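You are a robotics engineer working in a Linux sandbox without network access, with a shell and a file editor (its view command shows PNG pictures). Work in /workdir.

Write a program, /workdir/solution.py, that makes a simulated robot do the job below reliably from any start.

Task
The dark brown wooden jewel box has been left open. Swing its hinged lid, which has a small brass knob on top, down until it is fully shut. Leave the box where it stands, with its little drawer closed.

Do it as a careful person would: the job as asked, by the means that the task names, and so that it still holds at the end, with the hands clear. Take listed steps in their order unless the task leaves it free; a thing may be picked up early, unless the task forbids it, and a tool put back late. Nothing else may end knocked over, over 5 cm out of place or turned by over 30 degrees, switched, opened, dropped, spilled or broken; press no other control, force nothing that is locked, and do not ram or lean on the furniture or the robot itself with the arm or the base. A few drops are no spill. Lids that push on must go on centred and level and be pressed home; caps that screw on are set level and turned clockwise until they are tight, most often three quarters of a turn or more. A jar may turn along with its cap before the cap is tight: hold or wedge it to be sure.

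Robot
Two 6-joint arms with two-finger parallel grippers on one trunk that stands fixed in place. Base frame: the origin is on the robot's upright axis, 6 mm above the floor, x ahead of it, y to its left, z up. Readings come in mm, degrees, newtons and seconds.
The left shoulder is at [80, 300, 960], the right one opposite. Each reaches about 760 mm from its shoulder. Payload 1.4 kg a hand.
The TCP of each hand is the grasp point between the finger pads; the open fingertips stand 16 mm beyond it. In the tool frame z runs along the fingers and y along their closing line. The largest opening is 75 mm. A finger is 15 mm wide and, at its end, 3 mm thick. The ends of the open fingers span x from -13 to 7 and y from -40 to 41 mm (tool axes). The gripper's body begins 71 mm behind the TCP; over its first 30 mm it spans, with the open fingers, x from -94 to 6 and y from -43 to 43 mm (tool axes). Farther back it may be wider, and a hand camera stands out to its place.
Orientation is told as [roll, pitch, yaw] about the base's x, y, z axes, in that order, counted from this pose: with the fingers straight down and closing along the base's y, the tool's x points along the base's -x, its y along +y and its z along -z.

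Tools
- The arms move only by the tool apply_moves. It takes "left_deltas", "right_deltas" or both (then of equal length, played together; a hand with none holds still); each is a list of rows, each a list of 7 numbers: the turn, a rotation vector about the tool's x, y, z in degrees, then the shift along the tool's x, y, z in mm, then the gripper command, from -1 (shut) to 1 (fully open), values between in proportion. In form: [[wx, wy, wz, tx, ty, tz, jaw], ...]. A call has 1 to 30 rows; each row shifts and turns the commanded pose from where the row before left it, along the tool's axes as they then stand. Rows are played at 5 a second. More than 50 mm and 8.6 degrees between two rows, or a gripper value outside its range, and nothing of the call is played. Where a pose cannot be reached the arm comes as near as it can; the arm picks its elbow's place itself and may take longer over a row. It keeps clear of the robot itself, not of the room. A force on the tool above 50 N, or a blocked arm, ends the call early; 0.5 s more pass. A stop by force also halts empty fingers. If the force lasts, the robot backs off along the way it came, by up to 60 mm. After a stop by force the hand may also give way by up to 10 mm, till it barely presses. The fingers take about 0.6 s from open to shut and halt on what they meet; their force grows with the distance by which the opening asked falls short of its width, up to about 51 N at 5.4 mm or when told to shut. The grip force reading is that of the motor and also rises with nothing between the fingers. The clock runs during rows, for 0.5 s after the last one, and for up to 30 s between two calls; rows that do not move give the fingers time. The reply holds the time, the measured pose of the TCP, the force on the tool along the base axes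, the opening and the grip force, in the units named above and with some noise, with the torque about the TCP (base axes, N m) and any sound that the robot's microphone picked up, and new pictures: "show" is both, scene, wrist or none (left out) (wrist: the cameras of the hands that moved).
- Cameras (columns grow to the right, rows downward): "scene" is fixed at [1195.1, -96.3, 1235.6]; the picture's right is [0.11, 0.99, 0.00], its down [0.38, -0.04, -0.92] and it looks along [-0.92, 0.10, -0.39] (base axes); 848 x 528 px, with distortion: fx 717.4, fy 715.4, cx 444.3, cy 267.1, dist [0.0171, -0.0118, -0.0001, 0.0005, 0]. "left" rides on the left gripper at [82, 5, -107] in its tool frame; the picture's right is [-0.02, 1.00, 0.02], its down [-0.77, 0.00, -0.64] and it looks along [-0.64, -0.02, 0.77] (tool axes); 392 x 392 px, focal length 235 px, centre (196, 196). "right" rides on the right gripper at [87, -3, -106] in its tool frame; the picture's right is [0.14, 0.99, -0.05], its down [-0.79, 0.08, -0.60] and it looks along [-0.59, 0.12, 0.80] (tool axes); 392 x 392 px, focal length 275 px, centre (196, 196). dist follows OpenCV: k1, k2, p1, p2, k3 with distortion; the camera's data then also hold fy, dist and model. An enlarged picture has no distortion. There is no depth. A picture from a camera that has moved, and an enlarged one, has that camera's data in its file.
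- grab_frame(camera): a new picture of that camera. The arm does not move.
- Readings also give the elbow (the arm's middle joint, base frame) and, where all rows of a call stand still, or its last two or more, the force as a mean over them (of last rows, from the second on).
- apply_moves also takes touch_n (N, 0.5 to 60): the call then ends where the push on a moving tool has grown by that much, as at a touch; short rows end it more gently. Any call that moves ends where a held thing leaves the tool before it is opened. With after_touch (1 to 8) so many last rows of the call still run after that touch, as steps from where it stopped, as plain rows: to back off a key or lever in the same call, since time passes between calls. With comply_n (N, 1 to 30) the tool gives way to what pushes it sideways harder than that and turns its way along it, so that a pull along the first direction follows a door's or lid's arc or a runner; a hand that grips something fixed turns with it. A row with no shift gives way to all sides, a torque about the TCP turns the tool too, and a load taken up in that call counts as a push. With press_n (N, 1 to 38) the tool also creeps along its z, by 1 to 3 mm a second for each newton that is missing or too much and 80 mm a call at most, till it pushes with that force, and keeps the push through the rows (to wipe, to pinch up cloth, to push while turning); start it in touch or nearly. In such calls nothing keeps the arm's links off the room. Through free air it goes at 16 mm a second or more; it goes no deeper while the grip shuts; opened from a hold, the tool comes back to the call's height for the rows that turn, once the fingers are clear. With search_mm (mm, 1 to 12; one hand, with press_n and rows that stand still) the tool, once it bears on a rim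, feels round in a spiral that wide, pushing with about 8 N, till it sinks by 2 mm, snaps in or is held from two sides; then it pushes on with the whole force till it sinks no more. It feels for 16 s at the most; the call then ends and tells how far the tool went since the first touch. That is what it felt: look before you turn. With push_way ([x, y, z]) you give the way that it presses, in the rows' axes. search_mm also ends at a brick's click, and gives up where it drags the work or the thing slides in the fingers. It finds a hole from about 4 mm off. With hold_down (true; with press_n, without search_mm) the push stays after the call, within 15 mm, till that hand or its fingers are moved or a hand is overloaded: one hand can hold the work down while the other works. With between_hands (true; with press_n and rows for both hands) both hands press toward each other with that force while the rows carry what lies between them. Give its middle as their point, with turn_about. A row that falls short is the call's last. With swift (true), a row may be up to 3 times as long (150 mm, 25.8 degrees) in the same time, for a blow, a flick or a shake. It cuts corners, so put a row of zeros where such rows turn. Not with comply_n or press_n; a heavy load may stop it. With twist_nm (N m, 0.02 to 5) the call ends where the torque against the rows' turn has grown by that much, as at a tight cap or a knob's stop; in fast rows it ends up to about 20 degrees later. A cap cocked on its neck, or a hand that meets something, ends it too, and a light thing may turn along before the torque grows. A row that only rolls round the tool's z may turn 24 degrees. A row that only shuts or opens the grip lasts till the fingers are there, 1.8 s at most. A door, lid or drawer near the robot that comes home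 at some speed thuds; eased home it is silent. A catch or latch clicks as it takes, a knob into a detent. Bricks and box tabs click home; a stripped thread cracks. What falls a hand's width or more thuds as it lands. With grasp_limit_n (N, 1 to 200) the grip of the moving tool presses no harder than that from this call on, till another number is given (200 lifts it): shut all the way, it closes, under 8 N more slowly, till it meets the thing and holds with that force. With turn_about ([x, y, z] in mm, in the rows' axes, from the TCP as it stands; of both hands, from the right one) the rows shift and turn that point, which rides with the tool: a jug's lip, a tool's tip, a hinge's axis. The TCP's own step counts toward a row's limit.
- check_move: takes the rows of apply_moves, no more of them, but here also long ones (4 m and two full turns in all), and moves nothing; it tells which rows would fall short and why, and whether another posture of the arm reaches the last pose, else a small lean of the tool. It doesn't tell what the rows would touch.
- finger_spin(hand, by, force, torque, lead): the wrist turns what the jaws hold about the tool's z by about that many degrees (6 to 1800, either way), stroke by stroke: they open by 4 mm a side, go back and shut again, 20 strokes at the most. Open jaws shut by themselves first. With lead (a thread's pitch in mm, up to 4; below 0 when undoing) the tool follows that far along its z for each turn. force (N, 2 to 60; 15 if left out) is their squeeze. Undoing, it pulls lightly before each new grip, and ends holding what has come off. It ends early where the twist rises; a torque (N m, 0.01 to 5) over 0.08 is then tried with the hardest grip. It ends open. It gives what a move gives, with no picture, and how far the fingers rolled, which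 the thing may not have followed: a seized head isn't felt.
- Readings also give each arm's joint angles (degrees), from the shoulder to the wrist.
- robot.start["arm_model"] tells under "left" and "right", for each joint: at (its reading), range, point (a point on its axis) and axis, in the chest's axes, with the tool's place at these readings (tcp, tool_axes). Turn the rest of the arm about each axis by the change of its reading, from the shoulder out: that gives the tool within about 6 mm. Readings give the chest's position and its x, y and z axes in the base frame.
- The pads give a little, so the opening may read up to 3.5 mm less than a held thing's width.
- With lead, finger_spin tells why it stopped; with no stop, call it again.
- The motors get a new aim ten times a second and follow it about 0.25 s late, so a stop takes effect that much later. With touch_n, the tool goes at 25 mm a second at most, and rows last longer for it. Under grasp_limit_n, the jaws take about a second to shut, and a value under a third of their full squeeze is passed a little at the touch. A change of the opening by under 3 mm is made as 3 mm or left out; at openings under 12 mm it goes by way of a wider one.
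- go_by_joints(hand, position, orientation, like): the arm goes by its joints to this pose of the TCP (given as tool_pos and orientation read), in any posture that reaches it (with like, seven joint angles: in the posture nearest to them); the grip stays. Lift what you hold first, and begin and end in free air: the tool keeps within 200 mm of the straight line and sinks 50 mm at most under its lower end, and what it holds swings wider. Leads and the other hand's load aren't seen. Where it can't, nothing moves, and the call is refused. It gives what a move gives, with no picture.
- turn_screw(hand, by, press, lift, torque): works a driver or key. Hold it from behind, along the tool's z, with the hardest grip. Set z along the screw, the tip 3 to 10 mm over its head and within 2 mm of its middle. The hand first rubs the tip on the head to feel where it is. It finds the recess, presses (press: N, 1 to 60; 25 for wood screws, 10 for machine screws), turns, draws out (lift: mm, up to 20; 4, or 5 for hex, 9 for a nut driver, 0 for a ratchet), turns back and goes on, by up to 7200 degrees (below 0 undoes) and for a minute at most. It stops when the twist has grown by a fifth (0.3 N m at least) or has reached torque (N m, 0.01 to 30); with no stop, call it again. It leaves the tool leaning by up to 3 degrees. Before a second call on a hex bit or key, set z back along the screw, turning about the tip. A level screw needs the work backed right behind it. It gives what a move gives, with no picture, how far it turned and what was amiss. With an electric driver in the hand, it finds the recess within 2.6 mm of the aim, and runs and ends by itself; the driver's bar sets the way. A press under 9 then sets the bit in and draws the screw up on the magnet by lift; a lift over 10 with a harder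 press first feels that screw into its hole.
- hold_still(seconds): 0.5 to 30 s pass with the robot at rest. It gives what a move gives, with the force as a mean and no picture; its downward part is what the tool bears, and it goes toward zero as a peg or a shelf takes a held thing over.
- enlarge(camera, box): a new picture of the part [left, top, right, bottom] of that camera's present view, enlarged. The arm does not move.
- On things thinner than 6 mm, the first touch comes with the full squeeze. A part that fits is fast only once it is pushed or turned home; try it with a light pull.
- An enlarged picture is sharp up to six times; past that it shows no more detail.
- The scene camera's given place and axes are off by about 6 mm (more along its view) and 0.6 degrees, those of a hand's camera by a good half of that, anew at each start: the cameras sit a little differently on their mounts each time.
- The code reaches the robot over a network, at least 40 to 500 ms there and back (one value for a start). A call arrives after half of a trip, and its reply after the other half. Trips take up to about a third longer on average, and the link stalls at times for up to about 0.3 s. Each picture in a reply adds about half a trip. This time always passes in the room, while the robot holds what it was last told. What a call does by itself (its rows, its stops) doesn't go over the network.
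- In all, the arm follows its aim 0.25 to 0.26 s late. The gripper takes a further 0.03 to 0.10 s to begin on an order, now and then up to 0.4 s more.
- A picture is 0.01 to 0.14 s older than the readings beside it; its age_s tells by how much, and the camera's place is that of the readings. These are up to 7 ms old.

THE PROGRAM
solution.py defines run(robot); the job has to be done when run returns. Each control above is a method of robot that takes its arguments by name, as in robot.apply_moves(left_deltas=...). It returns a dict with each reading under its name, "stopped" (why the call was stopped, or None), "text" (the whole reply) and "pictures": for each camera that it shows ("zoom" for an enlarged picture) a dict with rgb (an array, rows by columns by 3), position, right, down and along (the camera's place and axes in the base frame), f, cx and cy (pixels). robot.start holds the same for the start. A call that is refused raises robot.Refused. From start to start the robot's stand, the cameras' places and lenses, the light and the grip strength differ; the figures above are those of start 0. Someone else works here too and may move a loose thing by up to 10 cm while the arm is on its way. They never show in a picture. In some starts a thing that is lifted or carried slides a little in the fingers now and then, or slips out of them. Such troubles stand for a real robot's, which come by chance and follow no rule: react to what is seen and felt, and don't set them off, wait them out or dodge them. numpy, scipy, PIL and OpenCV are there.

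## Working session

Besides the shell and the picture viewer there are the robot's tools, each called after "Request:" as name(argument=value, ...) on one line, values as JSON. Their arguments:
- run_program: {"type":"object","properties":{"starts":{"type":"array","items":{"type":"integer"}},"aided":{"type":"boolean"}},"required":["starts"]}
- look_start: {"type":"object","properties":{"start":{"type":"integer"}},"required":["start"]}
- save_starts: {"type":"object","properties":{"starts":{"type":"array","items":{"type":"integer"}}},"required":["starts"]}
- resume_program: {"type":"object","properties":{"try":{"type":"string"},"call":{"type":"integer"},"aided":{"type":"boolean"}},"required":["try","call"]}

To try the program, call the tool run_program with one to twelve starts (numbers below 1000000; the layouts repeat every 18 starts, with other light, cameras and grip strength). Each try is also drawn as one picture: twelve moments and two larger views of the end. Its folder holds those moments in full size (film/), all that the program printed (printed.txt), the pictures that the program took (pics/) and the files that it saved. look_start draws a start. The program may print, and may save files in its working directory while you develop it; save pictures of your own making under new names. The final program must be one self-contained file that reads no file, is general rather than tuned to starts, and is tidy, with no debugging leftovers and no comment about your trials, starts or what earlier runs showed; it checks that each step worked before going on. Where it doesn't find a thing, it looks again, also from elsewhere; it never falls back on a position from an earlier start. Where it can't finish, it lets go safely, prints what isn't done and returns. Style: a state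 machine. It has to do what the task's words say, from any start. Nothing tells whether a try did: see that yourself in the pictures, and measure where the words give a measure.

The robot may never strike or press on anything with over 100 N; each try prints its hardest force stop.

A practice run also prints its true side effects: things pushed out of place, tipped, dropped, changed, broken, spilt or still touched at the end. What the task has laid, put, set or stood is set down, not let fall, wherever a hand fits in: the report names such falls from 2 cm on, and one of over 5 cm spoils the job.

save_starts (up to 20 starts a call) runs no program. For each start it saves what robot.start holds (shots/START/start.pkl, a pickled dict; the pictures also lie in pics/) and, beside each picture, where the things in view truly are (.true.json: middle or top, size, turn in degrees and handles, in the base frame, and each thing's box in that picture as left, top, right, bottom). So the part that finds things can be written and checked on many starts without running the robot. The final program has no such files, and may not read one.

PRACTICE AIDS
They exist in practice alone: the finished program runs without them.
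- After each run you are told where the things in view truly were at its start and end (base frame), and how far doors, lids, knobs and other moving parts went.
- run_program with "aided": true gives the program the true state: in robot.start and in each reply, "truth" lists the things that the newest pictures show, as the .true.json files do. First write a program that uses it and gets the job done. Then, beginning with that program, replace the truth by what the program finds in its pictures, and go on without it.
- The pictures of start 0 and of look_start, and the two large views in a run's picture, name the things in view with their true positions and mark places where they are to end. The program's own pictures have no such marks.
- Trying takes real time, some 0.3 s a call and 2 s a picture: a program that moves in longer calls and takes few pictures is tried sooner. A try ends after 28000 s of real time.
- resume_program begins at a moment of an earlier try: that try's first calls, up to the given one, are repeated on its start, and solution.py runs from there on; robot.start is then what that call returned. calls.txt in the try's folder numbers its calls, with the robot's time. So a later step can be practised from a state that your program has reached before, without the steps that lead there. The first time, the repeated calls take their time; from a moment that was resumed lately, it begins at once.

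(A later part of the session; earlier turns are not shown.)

View /workdir/my/v1.png

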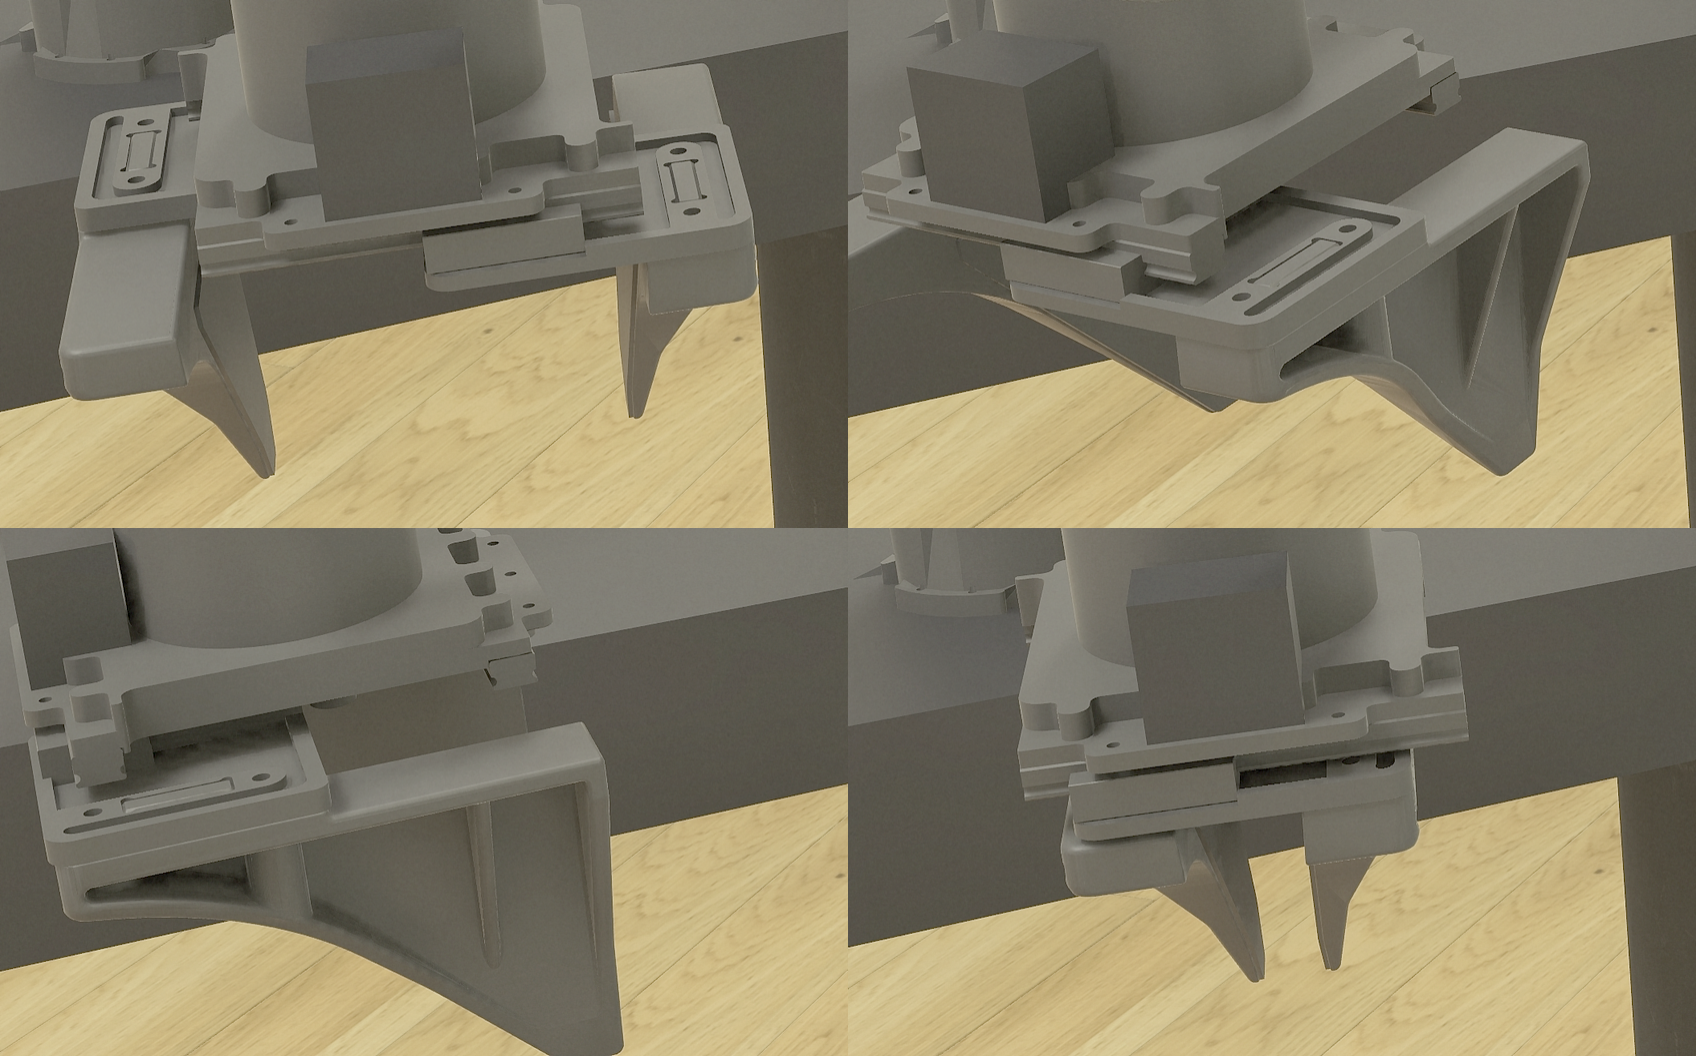

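```bash
mkdir -p /workdir/src; cd /workdir/src; cat > a_head.py <<'EOF'
"""Shut the jewel box: pinch the brass knob and ease the lid down about its hinge.

A model of the box is fitted to the scene picture to learn where the hinge is. The same model,
fitted to the hand camera's pictures, tells where the fingers truly are against the box.
Lengths are in mm and angles in degrees; a frame is a 4 x 4 matrix.
"""
import itertools
from collections import namedtuple
from enum import Enum, auto

import cv2
import numpy as np
from scipy.ndimage import gaussian_filter1d, map_coordinates
from scipy.optimize import least_squares
from scipy.spatial.transform import Rotation

# The box in its hinge frame (x to the front, y along the hinge, z up), as opposite corners.
BODY = np.array([[1.0, -80.0, -86.0], [111.0, 80.0, -1.0]])
HOLLOW = np.array([[9.0, -72.0, -42.0], [103.0, 72.0, -1.0]])
LID = np.array([[1.0, -80.0, 0.0], [111.0, 80.0, 12.0]])
BODY_ROUNDING, LID_ROUNDING = 1.0, 3.0
KNOB = np.array([95.0, 0.0, 23.0])
KNOB_WIDTH = 14.0

# The hand, in its tool frame.
FULL_OPENING = 75.0
FINGER_HULL = np.array([[7, 0, 7], [7, 4, 7], [-4, 0, 16], [-4, 4, 16], [7, 0, -62], [7, 27, -52],
                        [-60, 0, -42], [-92, 27, -48], [-92, 0, -72], [7, 27, -72]], float)
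PALM = np.array([[-94.0, -48.0, -85.0], [7.0, 48.0, -63.0]])
EOF
cat > b_geom.py <<'EOF'


# ---------------------------------------------------------------- geometry

def frame(turn=(0, 0, 0), shift=(0, 0, 0)):
    """The frame with this rotation vector and this origin."""
    result = np.eye(4)
    result[:3, :3] = cv2.Rodrigues(np.radians(np.asarray(turn, float)))[0]
    result[:3, 3] = shift
    return result


def inverse(a):
    return np.linalg.inv(a)


def carry(a, points):
    """Points given in frame a, told in its parent."""
    return np.asarray(points) @ a[:3, :3].T + a[:3, 3]


def difference(a, b):
    """The turn and the shift that lead from frame a to frame b, in a's axes."""
    step = inverse(a) @ b
    return np.r_[Rotation.from_matrix(step[:3, :3]).as_rotvec(degrees=True), step[:3, 3]]


def unit(v):
    return v / np.maximum(np.linalg.norm(v, axis=-1, keepdims=True), 1e-9)


def corners(block):
    return np.array(list(itertools.product(*block.T)))


def block_edges(block, rounding):
    """Points along the twelve edges of a rounded block's core, with the edges' directions."""
    core = block + [[rounding], [-rounding]]
    points, directions = [], []
    for a, b in itertools.combinations(corners(core), 2):
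        if np.count_nonzero(a != b) == 1:
            count = max(1, int(np.linalg.norm(b - a) / 4))
            points.append(a + np.outer((np.arange(count) + 0.5) / count, b - a))
            directions.append(np.tile(unit(b - a), (count, 1)))
    return np.vstack(points), np.vstack(directions)


def ray_span(eye, points, block):
    """Where the rays from the eye through the points enter and leave a block (1 = at the point)."""
    rays = points - eye
    t = (block[:, None] - eye) / np.where(np.abs(rays) < 1e-9, 1e-9, rays)
    return t.min(axis=0).max(axis=1), t.max(axis=0).min(axis=1)


class Box(namedtuple("Box", "x y z yaw angle")):
    """The middle of the hinge, the way the box faces and how far its lid is open."""

    PARTS = [(*block_edges(block, rounding), rounding, block is LID) for block, rounding
             in ((BODY, BODY_ROUNDING), (HOLLOW, 0.0), (LID, LID_ROUNDING))]

    @property
    def hinge(self):
        return frame((0, 0, self.yaw), self[:3])

    @property
    def lid(self):
        return self.hinge @ frame((0, -self.angle, 0))

    @property
    def knob(self):
        return carry(self.lid, KNOB)

    def at(self, angle):
        return self._replace(angle=angle)

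    def place(self, points, on_lid):
        return np.where(on_lid[:, None], carry(self.lid, points), carry(self.hinge, points))

    def corners(self):
        return np.vstack([carry(self.hinge, corners(BODY)), carry(self.lid, corners(LID))])

    def shows_wood(self, eye, points):
        """Whether the eye sees wood towards each point, and not the lining or the room."""
        def span(part, block):
            return ray_span(carry(inverse(part), eye), carry(inverse(part), points), block)

        lid_in, lid_out = span(self.lid, LID)
        body_in, body_out = span(self.hinge, BODY)
        hollow_in, hollow_out = span(self.hinge, HOLLOW)
        height_out = eye[2] + hollow_out * (points[:, 2] - eye[2]) - self.z
        lining = ((hollow_in < hollow_out) & (hollow_in < body_in + 1e-6)
                  & (height_out < HOLLOW[0, 2] + 0.01))
        return (lid_in < lid_out) | ((body_in < body_out) & ~lining)

    def outline(self, eye):
        """Where the wood ends as seen from the eye: points, outward directions and whether they
        are on the lid, each in the frame of its part."""
        found = []
        for points, directions, rounding, on_lid in self.PARTS:
            part = self.lid if on_lid else self.hinge
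            across = unit(np.cross(directions, points - carry(inverse(part), eye)))
            for outward in (across, -across):
                edge = points + rounding * outward
                keep = (self.shows_wood(eye, carry(part, edge - 2.0 * outward))
                        & self.shows_wood(eye, carry(part, edge - 0.3 * outward))
                        & ~self.shows_wood(eye, carry(part, edge + (0.3 + rounding / 2) * outward))
                        & ~self.shows_wood(eye, carry(part, edge + 5.0 * outward)))
                found.append((edge[keep], outward[keep], np.full(keep.sum(), on_lid)))
        return [np.concatenate(column) for column in zip(*found)]
EOF
cat > c_vision.py <<'EOF'


# ---------------------------------------------------------------- vision

class View:
    """One picture as a pinhole camera sees it."""

    def __init__(self, picture):
        rgb = np.ascontiguousarray(picture["rgb"], np.uint8)
        self.focal = np.array([picture["f"], picture.get("fy", picture["f"])])
        self.centre = np.array([picture["cx"], picture["cy"]]) - 0.5
        self.clear = np.ones(rgb.shape[:2], np.uint8)
        if picture.get("dist") is not None:
            matrix = np.vstack([np.c_[np.diag(self.focal), self.centre], [0, 0, 1]])
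            rgb, self.clear = (cv2.undistort(image, matrix, np.asarray(picture["dist"], float))
                               for image in (rgb, self.clear))
        self.clear = cv2.erode(self.clear, np.ones((5, 5)), borderValue=0)
        axes = np.column_stack([picture[name] for name in ("right", "down", "along")])
        self.camera = frame(Rotation.from_matrix(axes).as_rotvec(degrees=True), picture["position"])
        self.colour = cv2.GaussianBlur(rgb.astype(np.float32), (0, 0), 0.8) + 4
        self.darkness = -np.log(self.colour.mean(axis=2))
        self.redness = np.log(self.colour[..., 0] / self.colour[..., 1])
        self.woodiness = self.redness + 0.2 * self.darkness

    def project(self, points, camera=None):
        local = carry(inverse(self.camera if camera is None else camera), points)
        return local[..., :2] / np.maximum(local[..., 2:], 5.0) * self.focal + self.centre

    def hide(self, points, camera):
        """Leave out of account what a convex thing with these corners covers."""
        hull = cv2.convexHull(self.project(points, camera).round().astype(np.int32))
        cv2.fillConvexPoly(self.clear, hull, 0)
        cv2.polylines(self.clear, [hull], True, 0, 9)

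    @staticmethod
    def sample(image, pixels):
        return map_coordinates(image, [pixels[..., 1], pixels[..., 0]], output=float, order=1)

    def find_edges(self, feature, pixels, normals, reach):
        """How far along each normal the feature drops, and whether such a drop was seen."""
        steps = np.arange(-reach - 2, reach + 2.1, 0.5)
        lines = pixels[:, None] + steps[:, None] * normals[:, None]
        drop = -gaussian_filter1d(self.sample(feature, lines), 2.0, order=1, mode="nearest")
        slope = np.linalg.norm([gaussian_filter1d(self.sample(channel, lines), 1.0, order=1)
                                for channel in cv2.split(self.colour)], axis=0)
        before, middle, after = slope[:, :-2], slope[:, 1:-1], slope[:, 2:]
        peak = (middle > before) & (middle >= after) & (np.abs(steps[1:-1]) <= reach)
        peak &= self.sample(self.clear, lines[:, 1:-1]) > 0.99
        strength = np.where(peak, drop[:, 1:-1], 0)
        best = np.argmax(strength * (1 - 0.5 * (steps[1:-1] / reach) ** 2), axis=1)
        a, b, c, strength = (v[np.arange(len(best)), best] for v in (before, middle, after, strength))
        return steps[best + 1] + 0.25 * (c - a) / np.maximum(2 * b - a - c, 1e-6), strength > 0.012


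Fit = namedtuple("Fit", "values share count")


def fit_outline(view, feature, outline, guess, spread, reaches, start=None):
    """Move a model's outline onto the picture's edges, searching less far at each round.

    outline(values) gives the edges' normals and a function from values to the edges' pixels.
    spread is how far each value may be expected to lie from its guess.
    """
    values = np.array(guess if start is None else start, float)
    share = count = 0
    for reach in reaches:
        pixels_of, normals = outline(values)
        pixels = pixels_of(values)
        in_sight = view.sample(view.clear, pixels) > 0.99
        offsets, seen = view.find_edges(feature, pixels, normals, reach)
        seen &= in_sight
        if seen.sum() < 8:
            return Fit(values, 0.0, 0)
        edges = pixels + offsets[:, None] * normals

        def misses(v):
            return np.sum((pixels_of(v) - edges) * normals, axis=1)[seen]

        for _ in range(3):
            miss = misses(values)
            slopes = np.column_stack([(misses(values + d) - miss) * 1e3 for d in np.diag(spread) / 1e3])
            weighted = slopes.T / (1 + (miss / (0.25 * reach)) ** 2)
            values = values - spread * np.linalg.solve(weighted @ slopes + np.eye(len(values)),
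                                                       weighted @ miss + (values - guess) / spread)
        count = int(np.sum(np.abs(misses(values)) < 1.5))
        share = count / in_sight.sum()
    return Fit(values, share, count)


def box_outline(view, scene_of):
    """The outline for fit_outline where scene_of(values) gives the box and the camera's frame."""
    def outline(values):
        box, camera = scene_of(values)
        points, outward, on_lid = box.outline(camera[:3, 3])

        def pixels_of(v, push=0.0):
            box, camera = scene_of(v)
            return view.project(box.place(points + push * outward, on_lid), camera)

        return pixels_of, unit(pixels_of(values, 0.5) - pixels_of(values))
    return outline


def fit_box(view, box, reaches=(12, 8, 5, 3, 3), spread=(60, 60, 60, 20, 20)):
    """Refine a guess at the box in a view whose camera is trusted."""
    outline = box_outline(view, lambda values: (Box(*values), view.camera))
    return fit_outline(view, view.woodiness, outline, np.array(box), np.array(spread), reaches)


def wood_patches(view):
    """Masks of the large dark red patches, at several strictnesses."""
    woodiness = cv2.GaussianBlur(view.woodiness, (0, 0), 1.5)
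    low, high = np.percentile(woodiness[view.clear > 0], [50, 99.5])
    known = []
    for level in np.linspace(0.8, 0.4, 5):
        mask = (woodiness > low + level * (high - low)) * view.clear
        mask = cv2.morphologyEx(mask, cv2.MORPH_OPEN, np.ones((3, 3)))
        mask = cv2.morphologyEx(mask, cv2.MORPH_CLOSE, np.ones((9, 9)))
        count, labels, stats, _ = cv2.connectedComponentsWithStats(mask)
        for label in range(1, count):
            if stats[label, 4] > 2000 and all(np.abs(stats[label, :4] - k).max() > 6 for k in known):
                known.append(stats[label, :4])
                yield labels == label


def guesses_on_patch(view, patch):
    """The poses of the box that cover a patch best."""
    rows, columns = np.nonzero(patch)
    bounds = np.array([columns.min(), rows.min(), columns.max(), rows.max()])
    whole = np.r_[bounds[:2] > 8, bounds[2:] < np.array(patch.shape[::-1]) - 9]
    if whole.sum() < 3:
        return []
    middle = ((bounds[:2] + bounds[2:]) / 2 - view.centre) / view.focal
    rough = carry(view.camera, np.r_[middle, 1] * view.focal[0] * 180 / np.ptp(columns))
    small, clear = patch[::4, ::4], view.clear[::4, ::4]
    scored = []
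    for yaw, angle in itertools.product(range(-180, 180, 15), (0, 65, 80, 95)):
        shape, place = Box(0, 0, 0, yaw, angle).corners(), rough
        for _ in range(3):
            pixels = view.project(shape + place + np.eye(4, 3)[:, None])
            spans = np.hstack([pixels.min(axis=1), pixels.max(axis=1)])[:, whole]
            place = place + np.linalg.lstsq((spans[:3] - spans[3]).T, bounds[whole] - spans[3],
                                            rcond=None)[0]
        drawn = np.zeros_like(clear)
        for part in np.clip(view.project(shape + place) / 4, -999, 999).reshape(2, 8, 2):
            cv2.fillConvexPoly(drawn, cv2.convexHull(part.round().astype(np.int32)), 1)
        overlap = np.sum(drawn & small) / np.sum(drawn & clear | small)
        scored.append((overlap, Box(*place, yaw, angle)))
    return [box for overlap, box in sorted(scored, reverse=True)[:8] if overlap > 0.55]


def find_box(view):
    """The box in a view, or None."""
    fits = [fit_box(view, guess) for patch in wood_patches(view)
            for guess in guesses_on_patch(view, patch)]
    fits = [fit for fit in fits if fit.count > 50 and -5 < Box(*fit.values).angle < 110]
    if not fits:
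        return None
    best = fit_box(view, max(fits, key=lambda fit: fit.share ** 3 * fit.count).values)
    return best
EOF
cat > ../my/lib.py <<'EOF'
import glob
exec(''.join(open(f).read() for f in sorted(glob.glob('/workdir/src/[a-f]_*.py'))))
import pickle,json
def load(s):
    d=pickle.load(open(f'/workdir/shots/{s}/start.pkl','rb'))
    t=[t for t in json.load(open(f'/workdir/shots/{s}/pics/000_scene.true.json'))['things'] if 'lid of the jewel' in t['name']][0]
    return d,truebox(t)
def truebox(t):
    f=np.cross([0,0,1],t['axis']);return Box(*t['pivot'],np.degrees(np.arctan2(f[1],f[0])),t['now'])
def draw(view,box,camera=None,k=1,gamma=.8):
    camera=view.camera if camera is None else camera
    im=cv2.resize((255*(np.clip(view.colour-4,0,255)/255)**gamma).astype(np.uint8),None,fx=k,fy=k,interpolation=cv2.INTER_CUBIC)[...,::-1].copy()
    p,o,l=box.outline(camera[:3,3]);px=view.project(box.place(p,l),camera);c=view.sample(view.clear,px)>.99
    for q,cc in zip(px,c): cv2.circle(im,tuple(np.clip(((q+.5)*k-.5)*16,-1e6,1e6).astype(int).tolist()),14,(0,255,0) if cc else (0,0,255),-1,cv2.LINE_AA,4)
    q=view.project(box.knob,camera);r=7*view.focal[0]/carry(inverse(camera),box.knob)[2]
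    cv2.circle(im,tuple((((q+.5)*k-.5)*16).astype(int).tolist()),int(abs(r)*k*16),(255,255,0),1,cv2.LINE_AA,4)
    return im
STARTS=sorted(int(p.split('/')[-2]) for p in glob.glob('/workdir/shots/*/start.pkl'))
np.set_printoptions(suppress=True,linewidth=200,precision=1)
EOF
cd ../my; cat > t_scene.py <<'EOF'
from lib import *
import time,multiprocessing as mp
def one(s):
    d,t=load(s);t0=time.time();v=View(d['pictures']['scene']);f=find_box(v)
    if f is not None and not isinstance(f,Fit): f=fit_box(v,f,(3,))
    return s,None if f is None else (f.values-t,f.share,f.count),time.time()-t0
if __name__=='__main__':
    cv2.setNumThreads(0)
    E=[]
    for s,r,dt in mp.Pool(2).imap(one,STARTS):
        if r is None or r[1]<.9 or np.abs(r[0][:3]).max()>20 or np.abs(r[0][3:]).max()>2 or s<6: print(s,r,round(dt,1))
        if r: E.append(np.r_[r[0],r[1]*100,r[2],dt])
    print(np.median(E,0),np.std(E,0),np.min(E,0),np.max(E,0),sep='\n')
EOF
OMP_NUM_THREADS=1 python3 t_scene.py
```

```text
0 (array([ 3.5,  0.5,  0.9, -1.2, -5.5]), np.float64(0.5824742268041238), 113) 1.7
1 (array([  0.4,   0.1,  33.9, 177.4, -79.1]), np.float64(0.8131868131868132), 222) 2.7
2 (array([ 5.1, -2.5, 13. ,  0.6, -3.2]), np.float64(0.4925373134328358), 99) 1.1
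3 (array([-9.8,  4.8, -6.6, -0.1, -6.2]), np.float64(0.9762845849802372), 247) 2.1
4 (array([ 7.6,  0.7,  5.1,  0.1, -7.9]), np.float64(0.7969348659003831), 208) 1.7
5 (array([-15.2,  10.9,  -2.9,   0.3,  -6.4]), np.float64(0.9896193771626297), 286) 1.8
6 (array([-14.5,   5.4,  -1.6,   0.6,  -5.5]), np.float64(0.78), 195) 1.6
7 (array([-0.8,  3.6,  0.6,  0.4, -5.7]), np.float64(0.864), 216) 3.1
8 (array([ 26. , -30.1, -12.1, 178.4,  -5.8]), np.float64(0.8), 204) 4.0
9 (array([-22.5,  20.5, -25.7,   0.2,  -3.3]), np.float64(0.6646341463414634), 109) 1.8
10 (array([-266.7,   71. , -138.6,  179.5,   36.8]), np.float64(0.4976303317535545), 105) 0.9
11 (array([-289.3, -195.1,  -14.5,  125.5,  -81.2]), np.float64(0.7579617834394905), 238) 2.1
12 (array([ 2.2,  0.3,  9.7,  0.8, -4.5]), np.float64(0.7653429602888087), 212) 1.6
14 (array([ 74.4, -84.5,  36.5, 178.7,  12.9]), np.float64(0.546875), 70) 1.8
15 (array([0.2, 3.4, 3.8, 0.3, 0.5]), np.float64(0.8085106382978723), 190) 1.6
16 (array([-4.5, -5.8,  2.8,  0.5,  0.2]), np.float64(0.8144796380090498), 180) 3.2
17 (array([-17.5,   8.6, -10.3,   0.9,  -8.6]), np.float64(0.6574074074074074), 142) 1.8
18 None 0.2
19 (array([-13.5,  12.3,  -8.6,   0.3, -10.2]), np.float64(0.7642276422764228), 188) 1.8
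20 (array([-3.9, 11.5, -1.7,  1. , -8.7]), np.float64(0.7516778523489933), 224) 2.3
21 (array([-33.4,  16.6, -22.8,   0.3,  -5.2]), np.float64(0.5829145728643216), 116) 0.7
22 (array([-6.1, -3.7, -2.2, -0.1,  0.7]), np.float64(0.8135593220338984), 192) 1.3
23 (array([-8.5,  4.2, -8. ,  0.4, -3.8]), np.float64(0.8035714285714286), 225) 1.6
24 (array([-8.5,  8.3, -7.2, -0.3, -4.7]), np.float64(0.8143322475570033), 250) 2.2
25 (array([-1887.1,  -433.2,  -649.6,    50.2,   -55.4]), np.float64(0.8128205128205128), 317) 2.6
26 (array([ 0.7,  1.1, -0.8,  0.9, -8.8]), np.float64(0.7649572649572649), 179) 1.6
27 (array([-7.8,  3.4, -2.7, -1.5,  0.7]), np.float64(0.746938775510204), 183) 1.7
28 (array([-151.8,   60.8,   14.8,    0.8,  -51.8]), np.float64(0.5589225589225589), 166) 2.0
29 None 0.2
30 (array([-6. ,  2.2,  1.6,  0.9, -5.2]), np.float64(0.6853932584269663), 183) 2.1
31 (array([ 92.3, -87.4,  45.8, 181. , -23.4]), np.float64(0.8026315789473685), 183) 2.1
32 (array([-359.9, -155.2,  -49.3,  117.3,  -71.2]), np.float64(0.6366559485530546), 198) 2.2
33 (array([-0.7,  9. ,  0.3, -0.5, -0. ]), np.float64(0.8034188034188035), 188) 2.6
34 (array([-6.8, -0.6, -5.3, -0. , -8.1]), np.float64(0.5897435897435898), 115) 1.0
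35 (array([  9.3,   2.2,  37.9, 179.8, -81.4]), np.float64(0.8388429752066116), 203) 2.3
37 (array([-11.7,   7.6,   0.8,   0.1,   0.6]), np.float64(0.7416267942583732), 155) 1.9
38 (array([-8. , 18.7,  5.3, -0.9, -9.1]), np.float64(0.7708333333333334), 222) 3.5
39 (array([-588.7,  -70.3, -198.7, -141.6,   11.1]), np.float64(0.7792642140468228), 233) 2.1
40 (array([  2.7,  -6.3,  46.8, 180.8, -84.2]), np.float64(0.8308823529411765), 226) 1.4
41 (array([  -1.1, -202.8,   82.4,   68.3,  -24.8]), np.float64(0.24334600760456274), 64) 1.0
42 (array([ 0.6, -2.6,  3. , -1.3,  0.6]), np.float64(0.7294117647058823), 186) 1.9
43 (array([-1623. ,  -483.7,  -143.4,    46.9,     5.6]), np.float64(0.5205047318611987), 165) 2.1
44 (array([ 4.5,  6.9, -4.7, -0.6, -8.2]), np.float64(0.7677902621722846), 205) 3.4
45 (array([  6.5, -58.7,  70.9,  89.6, -83.1]), np.float64(0.3951612903225806), 49) 1.7
46 None 0.2
47 (array([-518.8,  -88.6, -178. , -146.8,    7.8]), np.float64(0.8327759197324415), 249) 2.4
48 (array([ 4.6,  6.5,  4.7, -1.5, -5.7]), np.float64(0.5721153846153846), 119) 0.8
49 (array([ -7.1,  13.5, -16.4,   0.1,  -1.9]), np.float64(0.7198067632850241), 149) 1.8
50 (array([-1683.1,  -491. ,  -304.8,    43.3,    -9.9]), np.float64(0.4901185770750988), 124) 0.5
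51 (array([-1926.6,  -538.2,  -677.2,  -138.5,   -74.4]), np.float64(0.8987854251012146), 222) 4.3
52 (array([-7.9, -6.5,  2.6, -0.6, -6. ]), np.float64(0.8375), 268) 2.4
53 (array([ 6. ,  2.1, -6.3,  0.3, -5.8]), np.float64(0.743859649122807), 212) 1.7
54 (array([-613.3,  -99.5, -192.1, -160.2,    0.6]), np.float64(0.6893491124260355), 233) 3.3
55 (array([ 2.7, 14.7, -0.9,  0.2,  1. ]), np.float64(0.7279151943462897), 206) 3.0
56 (array([-0.8, 15.9,  8.9, -0.8, -5.4]), np.float64(0.861764705882353), 293) 1.2
57 (array([ 77.2, -86. ,  21.8, 178.9, -10.7]), np.float64(0.7924528301886793), 168) 3.3
58 (array([-4.3,  1. , -3.2, -0. , -0.1]), np.float64(0.8175675675675675), 242) 2.6
59 (array([  4.6,  11. ,  -4.8, 178.2,  23. ]), np.float64(0.9114583333333334), 175) 1.8
60 (array([-1.3,  3.1, -2.7,  0.6,  0. ]), np.float64(0.6614583333333334), 127) 1.4
61 (array([-1306. ,   110.2,  -434. ,    39.3,   -58.6]), np.float64(0.7344262295081967), 224) 1.1
62 (array([-6.9,  0.1, -1.2,  0.9, -8.1]), np.float64(0.7015706806282722), 134) 2.3
63 (array([ 25.7, -18.1,  63.5, 182.9, -82.7]), np.float64(0.7977941176470589), 217) 2.4
64 None 0.2
65 (array([ -7.8,   8.8,  49.3, 179.6, -74.3]), np.float64(0.8498168498168498), 232) 3.0
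66 (array([ 8.2,  3.9,  2.8,  1. , -8.2]), np.float64(0.7392996108949417), 190) 1.7
67 (array([ 2.5, -5.8, -6.3, -0.1, -5.4]), np.float64(0.6171171171171171), 137) 0.8
68 (array([ 1.1,  3.4, -0.9, -0.2, -6.5]), np.float64(0.9649805447470817), 248) 2.4
69 (array([  6.7,  -3.5,  44.9, 176.7, -86. ]), np.float64(0.8021978021978022), 219) 2.7
70 (array([ 23.8, -51.6, 119.4,  40.1, -86.2]), np.float64(0.6367041198501873), 170) 1.5
71 (array([-529.9,  -26.7, -140.5,  217.2,  -63.4]), np.float64(0.6877076411960132), 207) 2.1
[ -4.3   1.1  -1.2   0.5  -5.8  76.5 195.    1.9]
[457.9 123.4 138.3  85.1  31.2  13.7  55.2   0.8]
[-1926.6  -538.2  -677.2  -160.2   -86.2    24.3    49.      0.5]
[ 92.3 110.2 119.4 217.2  36.8  99.  317.    4.3]
```

```bash
cd /workdir/my; cat > t_dims.py <<'EOF'
from lib import *
L=pickle.load(open('../runs/005_start0/log.pkl','rb'))
d,t=load(0)
ims=[]
full=list(Box.PARTS)
for r,ang in((L[0][1],80),(L[-1][1],0)):
    v=View(r['pictures']['zoom'])
    Box.PARTS=[full[0],full[2]]
    if ang:
        f=fit_box(v,t.at(ang),(30,20,10,5,3,3),(30,30,30,3,.3));print(f,f.values-t);b=Box(*f.values)
    else: b=b.at(0)
    Box.PARTS=full
    ims.append(draw(v,b))
    p,o,l=b.outline(v.camera[:3,3]);px=v.project(b.place(p,l));n=v.project(b.place(p+o,l))-px;sc=np.linalg.norm(n,axis=1)
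    off,seen=v.find_edges(v.woodiness,px,unit(n),25)
    key=[(bool(a),)+tuple((x*2).round()) for a,x in zip(l,o)]
    for k in sorted(set(key)):
        m=np.array([x==k for x in key])&seen
        if m.sum()>3: print(k[0],p[m].min(0),p[m].max(0),o[m].mean(0),m.sum(),np.percentile(off[m]/sc[m],[25,50,75]).round(2))
cv2.imwrite('v1.png',np.hstack(ims))
EOF
python3 t_dims.py
```

```text
Fit(values=array([678.5,  65.5, 830.7, -42.3,  79.9]), share=np.float64(0.7608695652173914), count=105) [ 2.5  0.5  0.7 -0.9 -0.1]
False [103. -42.  -1.] [103.  14.  -1.] [-0.7  0.   0.7] 14 [-0.9 -0.9 -0.9]
False [  1.7  80.  -37.3] [ 1.7 80.  -4.1] [-0.3  1.   0. ] 9 [-0.2 -0.1 -0. ]
False [  4.  -79.8  -1.4] [108.  72.  -1.] [ 0.  -0.8  0.6] 28 [0.1 0.3 0.7]
False [ 11. -72. -42.] [ 60.1 -72.  -42. ] [ 0.   0.8 -0.6] 13 [-5.  -4.8 -4.8]
False [110.6 -79.8 -41.4] [110.6 -79.8  -4.1] [ 0.6 -0.8  0. ] 10 [-0.2 -0.1 -0. ]
False [  9. -70. -42.] [  9.  54. -42.] [ 0.7  0.  -0.7] 32 [-5.5 -5.4 -5.3]
True [  6.  -79.4   1.2] [106.  -79.4   1.2] [ 0.  -0.8 -0.6] 26 [-0.2  0.1  0.4]
True [ 6.  79.8 10. ] [106.   79.8  10. ] [0.  0.9 0.3] 26 [0.1 0.4 0.7]
True [110.2 -75.   11. ] [110.2  75.   11. ] [0.7 0.  0.7] 38 [-6.5 -0.1 -0. ]
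False [  1.7  80.  -37.3] [ 1.7 80.  -4.1] [-0.3  1.   0. ] 9 [-0.2 -0.1 -0.1]
False [110.6 -79.8 -41.4] [110.6 -79.8  -4.1] [ 0.6 -0.8  0. ] 10 [-0.2 -0.   0. ]
True [  2.1 -75.   11.3] [ 2.1 75.  11.3] [-0.6  0.   0.8] 38 [-0.5 -0.4 -0.3]
True [  6.  -79.4  10.8] [106.  -79.4  10.8] [ 0.  -0.8  0.6] 26 [-0.6 -0.3 -0. ]
```

View /workdir/my/v1.png

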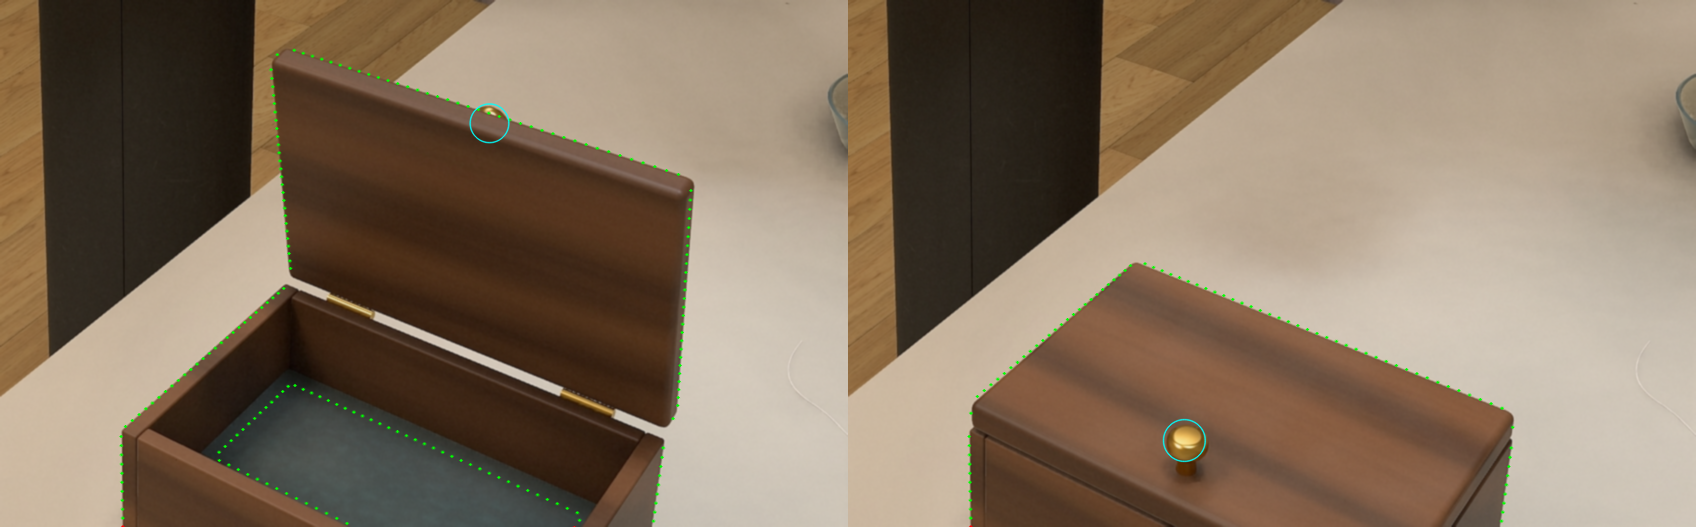

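```bash
cd /workdir/src; sed -i 's/\[9.0, -72.0, -42.0\], \[103.0/[9.0, -72.0, -34.0], [103.0/' a_head.py; sed -i 's/edge + 5.0 \* outward/edge + 3.0 * outward/' b_geom.py
python3 - <<'EOF'
s=open('c_vision.py').read()
i=s.index('def wood_patches')
s=s[:i]+'''def wood_patches(view):
    """Masks of the large dark red patches, at several strictnesses."""
    woodiness = cv2.GaussianBlur(view.woodiness, (0, 0), 1.5)
    low, high = np.percentile(woodiness[view.clear > 0], [50, 99.5])
    known = []
    for level in np.linspace(0.3, 0.8, 6):
        mask = (woodiness > low + level * (high - low)) * view.clear
        mask = cv2.morphologyEx(mask, cv2.MORPH_OPEN, np.ones((3, 3)))
        joined = cv2.morphologyEx(mask, cv2.MORPH_CLOSE, np.ones((13, 13)))
        count, labels, stats, _ = cv2.connectedComponentsWithStats(joined)
        for label in range(1, count):
            if stats[label, 4] > 2000 and all(np.abs(stats[label, :4] - k).max() > 6 for k in known):
                known.append(stats[label, :4])
                yield mask * (labels == label)


def overlap(view, box, patch):
    """How well the box's wood and a patch coincide, from 0 to 1."""
    left, top, width, height = cv2.boundingRect(patch)
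    extremes = np.vstack([view.project(box.corners()), [[left, top], [left + width, top + height]]])
    extremes = np.clip(extremes, 0, np.array(patch.shape[::-1]) - 1)
    ticks = np.linspace(extremes.min(axis=0), extremes.max(axis=0), 32).astype(int)
    columns, rows = (grid.ravel() for grid in np.meshgrid(*ticks.T))
    wood = box.shows_wood(view.camera[:3, 3], view.point_at(np.c_[columns, rows], 500.0))
    seen, clear = patch[rows, columns] > 0, view.clear[rows, columns] > 0
    return np.sum(wood & seen) / max(1, np.sum(wood & clear | seen))


def guesses_on_patch(view, patch):
    """The poses of the box that cover a patch best."""
    left, top, width, height = cv2.boundingRect(patch)
    bounds = np.array([left, top, left + width, top + height])
    whole = np.r_[bounds[:2] > 8, bounds[2:] < np.array(patch.shape[::-1]) - 8]
    if whole.sum() < 3:
        return []
    rough = view.point_at([(bounds[:2] + bounds[2:]) / 2], view.focal[0] * 180 / width)[0]
    scored = []
    for yaw, angle in itertools.product(range(-180, 180, 12), (0, 40, 70, 90)):
        shape, place = Box(0, 0, 0, yaw, angle).corners(), rough
        for _ in range(3):
            pixels = view.project(shape + place + np.eye(4, 3)[:, None])
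            spans = np.hstack([pixels.min(axis=1), pixels.max(axis=1)])[:, whole]
            place = place + np.linalg.pinv(spans[:3] - spans[3]).T @ (bounds[whole] - spans[3])
        if np.linalg.norm(place - CHEST) < SEARCH_RADIUS:
            box = Box(*place, yaw, angle)
            scored.append((overlap(view, box, patch), box))
    return [box for score, box in sorted(scored, reverse=True)[:10] if score > 0.5]


def find_box(view):
    """The box in a view, or None."""
    best, best_score = None, 0.5
    for patch in wood_patches(view):
        for guess in guesses_on_patch(view, patch):
            fit = fit_box(view, guess, (20, 14, 10, 7, 5, 3))
            box = Box(*fit.values)
            score = fit.share * overlap(view, box, patch)
            if fit.count > 50 and -5 < box.angle < 110 and score > best_score:
                best, best_score = box, score
    return best
'''
s=s.replace('''    def hide(self''','''    def point_at(self, pixels, depth):
        rays = (np.asarray(pixels) - self.centre) / self.focal
        return carry(self.camera, depth * np.c_[rays, np.ones(len(rays))])

    def hide(self''')
open('c_vision.py','w').write(s)
s=open('a_head.py').read()
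s+='''CHEST = np.array([0.0, 0.0, 960.0])
SEARCH_RADIUS = 1100.0
'''
open('a_head.py','w').write(s)
EOF
cd ../my; OMP_NUM_THREADS=1 python3 t_scene.py
```

```text
0 None 1.1
1 (array([ 5.3, -4.6, -7.9,  0.6,  0.3]), np.float64(0.9492753623188406), 262) 5.7
2 (array([ 9.3, -2.4,  7.9, -0. , -6.3]), np.float64(0.8375), 201) 2.9
3 (array([-10. ,   4.9,  -7. ,  -0.2,  -5.8]), np.float64(0.9613259668508287), 348) 4.6
4 (array([16.1, -6.2,  3.7,  0. , -0.5]), np.float64(0.9547038327526133), 274) 4.0
5 (array([-15.2,  10.9,  -3.3,   0.3,  -6. ]), np.float64(0.9777227722772277), 395) 3.3
6 (array([-13.1,   2.7,   0.8,   0.1,  -7.2]), np.float64(0.918918918918919), 272) 3.3
9 (array([15.3, 10.8, -5.1,  0.2, -6.7]), np.float64(0.7970297029702971), 161) 3.1
10 (array([-1680.6,  -229.9,   289.5,    -9.7,   -73. ]), np.float64(0.6988636363636364), 123) 2.7
14 (array([-0.3, -5.4,  0.8, -1.1, -6.2]), np.float64(0.8104838709677419), 201) 3.3
15 (array([-0.6,  4.1,  4.4,  0.4, -0.7]), np.float64(0.8622950819672132), 263) 3.3
18 None 1.2
21 (array([ 2.4,  4.4,  0.3, -0. , -6.1]), np.float64(0.7817258883248731), 154) 3.7
26 (array([11. , -6. , -0.2,  0.6, -5.4]), np.float64(0.8917910447761194), 239) 3.0
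28 None 3.9
29 None 1.1
30 (array([-6.3,  2.4,  2.5,  1. , -5.7]), np.float64(0.8592592592592593), 232) 4.0
38 (array([-1.6, 13. ,  4.3, -0.6, -5.3]), np.float64(0.9242424242424242), 305) 6.4
39 (array([ 5.2, -2. ,  8.4, -0. , -5.7]), np.float64(0.8801652892561983), 213) 5.3
41 (array([-1.3, -8.7, -3.5,  2.6,  0.7]), np.float64(0.7298245614035088), 208) 2.3
43 (array([22.3, -2.3, 12.5, -0.9, -7.3]), np.float64(0.7822222222222223), 176) 2.9
44 (array([ 9.6,  2.9, -6.8, -0.6, -4.7]), np.float64(0.8360655737704918), 255) 6.6
45 (array([10.5,  4.5,  3.7, -0.1, -6.5]), np.float64(0.8181818181818182), 189) 4.0
46 None 1.8
48 None 1.2
50 None 1.4
52 (array([-6.8, -7.2,  3.5, -0.5, -6.4]), np.float64(0.9456521739130435), 348) 3.5
53 (array([ 6.2,  2. , -6.2,  0.4, -5.8]), np.float64(0.8805970149253731), 295) 3.1
54 (array([-1. , -6.4, -0.2,  0.6, -7. ]), np.float64(0.8169491525423729), 241) 6.0
55 (array([ 3.4, 13.5,  0.9,  0.3,  0.1]), np.float64(0.8868501529051988), 290) 5.1
56 (array([ 1.4, 14.6, 11.5, -0.5, -6.2]), np.float64(0.9714285714285714), 374) 2.7
57 (array([ 6.5, -4.6,  1.1, -0.8, -5.3]), np.float64(0.8949152542372881), 264) 5.7
60 (array([ 3.9,  2.1,  0.3,  0.8, -7.5]), np.float64(0.8034188034188035), 188) 3.5
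61 None 3.7
62 (array([ 7.6, -7.3,  2.3,  0.6, -5.7]), np.float64(0.8628318584070797), 195) 4.4
64 None 2.1
66 (array([16.7, -1.6,  4. ,  0.6, -5.2]), np.float64(0.8735177865612648), 221) 3.6
67 None 1.3
68 (array([ 0.6,  3.7, -1.7, -0.3, -6. ]), np.float64(0.978319783197832), 361) 4.0
70 (array([ -2.6,   1.8, -10.2,   0.8,  -6.4]), np.float64(0.8526785714285714), 191) 3.2
71 (array([-4. ,  6.4, 12.7, -0.2, -7. ]), np.float64(0.8015267175572519), 210) 4.0
[  0.6   1.8   0.3  -0.   -0.5  93.4 271.    4. ]
[213.7  29.9  37.2   1.4   9.4   7.1  57.2   1.2]
[-1680.6  -229.9   -10.7    -9.7   -73.     69.9   123.      2.3]
[ 22.3  14.6 289.5   2.6   0.7  99.6 395.    6.9]
```

```bash
cd /workdir/my; cat > t_v.py <<'EOF'
from lib import *
import sys
ims=[]
for s in map(int,sys.argv[1:]):
    d,t=load(s);v=View(d['pictures']['scene'])
    f=fit_box(v,t,(20,14,10,7,5,3));b=Box(*f.values)
    P=list(wood_patches(v))
    print(s,f.values-t,round(f.share,2),[(round(overlap(v,b,p),2).item(),cv2.boundingRect(p)) for p in P if overlap(v,b,p)>.3])
    c=v.project(b.corners()).mean(0).astype(int);y0=min(c[1]-130,528-240)
    ims.append(draw(v,b,k=2)[2*y0:2*y0+480,2*(c[0]-150):2*(c[0]+150)])
cv2.imwrite('v1.png',np.vstack([np.hstack(ims[i:i+3]) for i in range(0,len(ims),3)]))
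EOF
python3 t_v.py 0 5 10 28 41 54
```

```text
0 [ 3.6  0.1  1.3 -0.9  0. ] 0.93 [(0.49, (113, 231, 543, 295)), (0.67, (300, 261, 355, 265)), (0.71, (380, 269, 274, 257)), (0.75, (420, 270, 233, 256)), (0.7, (428, 271, 224, 246)), (0.6, (429, 358, 219, 158))]
5 [-15.2  10.9  -3.4   0.3  -6. ] 0.98 [(0.94, (492, 302, 132, 175)), (0.79, (495, 306, 126, 167)), (0.47, (504, 308, 116, 96))]
10 [-11.1  11.9   1.7  -0.9  -4.7] 0.81 [(0.43, (131, 232, 361, 269)), (0.57, (245, 257, 246, 243)), (0.68, (335, 259, 155, 239)), (0.39, (358, 327, 131, 96))]
28 [ -6.6  -2.9 -12.    0.4  -4.5] 0.77 [(0.34, (70, 170, 710, 353)), (0.49, (170, 234, 423, 288)), (0.66, (345, 325, 175, 197)), (0.67, (346, 330, 174, 190)), (0.45, (362, 332, 157, 112)), (0.41, (379, 334, 139, 109))]
41 [-1.1 -2.4 -5.4  0.4  0.3] 0.99 [(0.91, (507, 284, 189, 242)), (0.37, (510, 335, 174, 120))]
54 [-1.7 -5.7 -0.8  0.7 -6.8] 0.83 [(0.88, (549, 335, 205, 191)), (0.88, (549, 344, 204, 182)), (0.58, (551, 347, 189, 151))]
```

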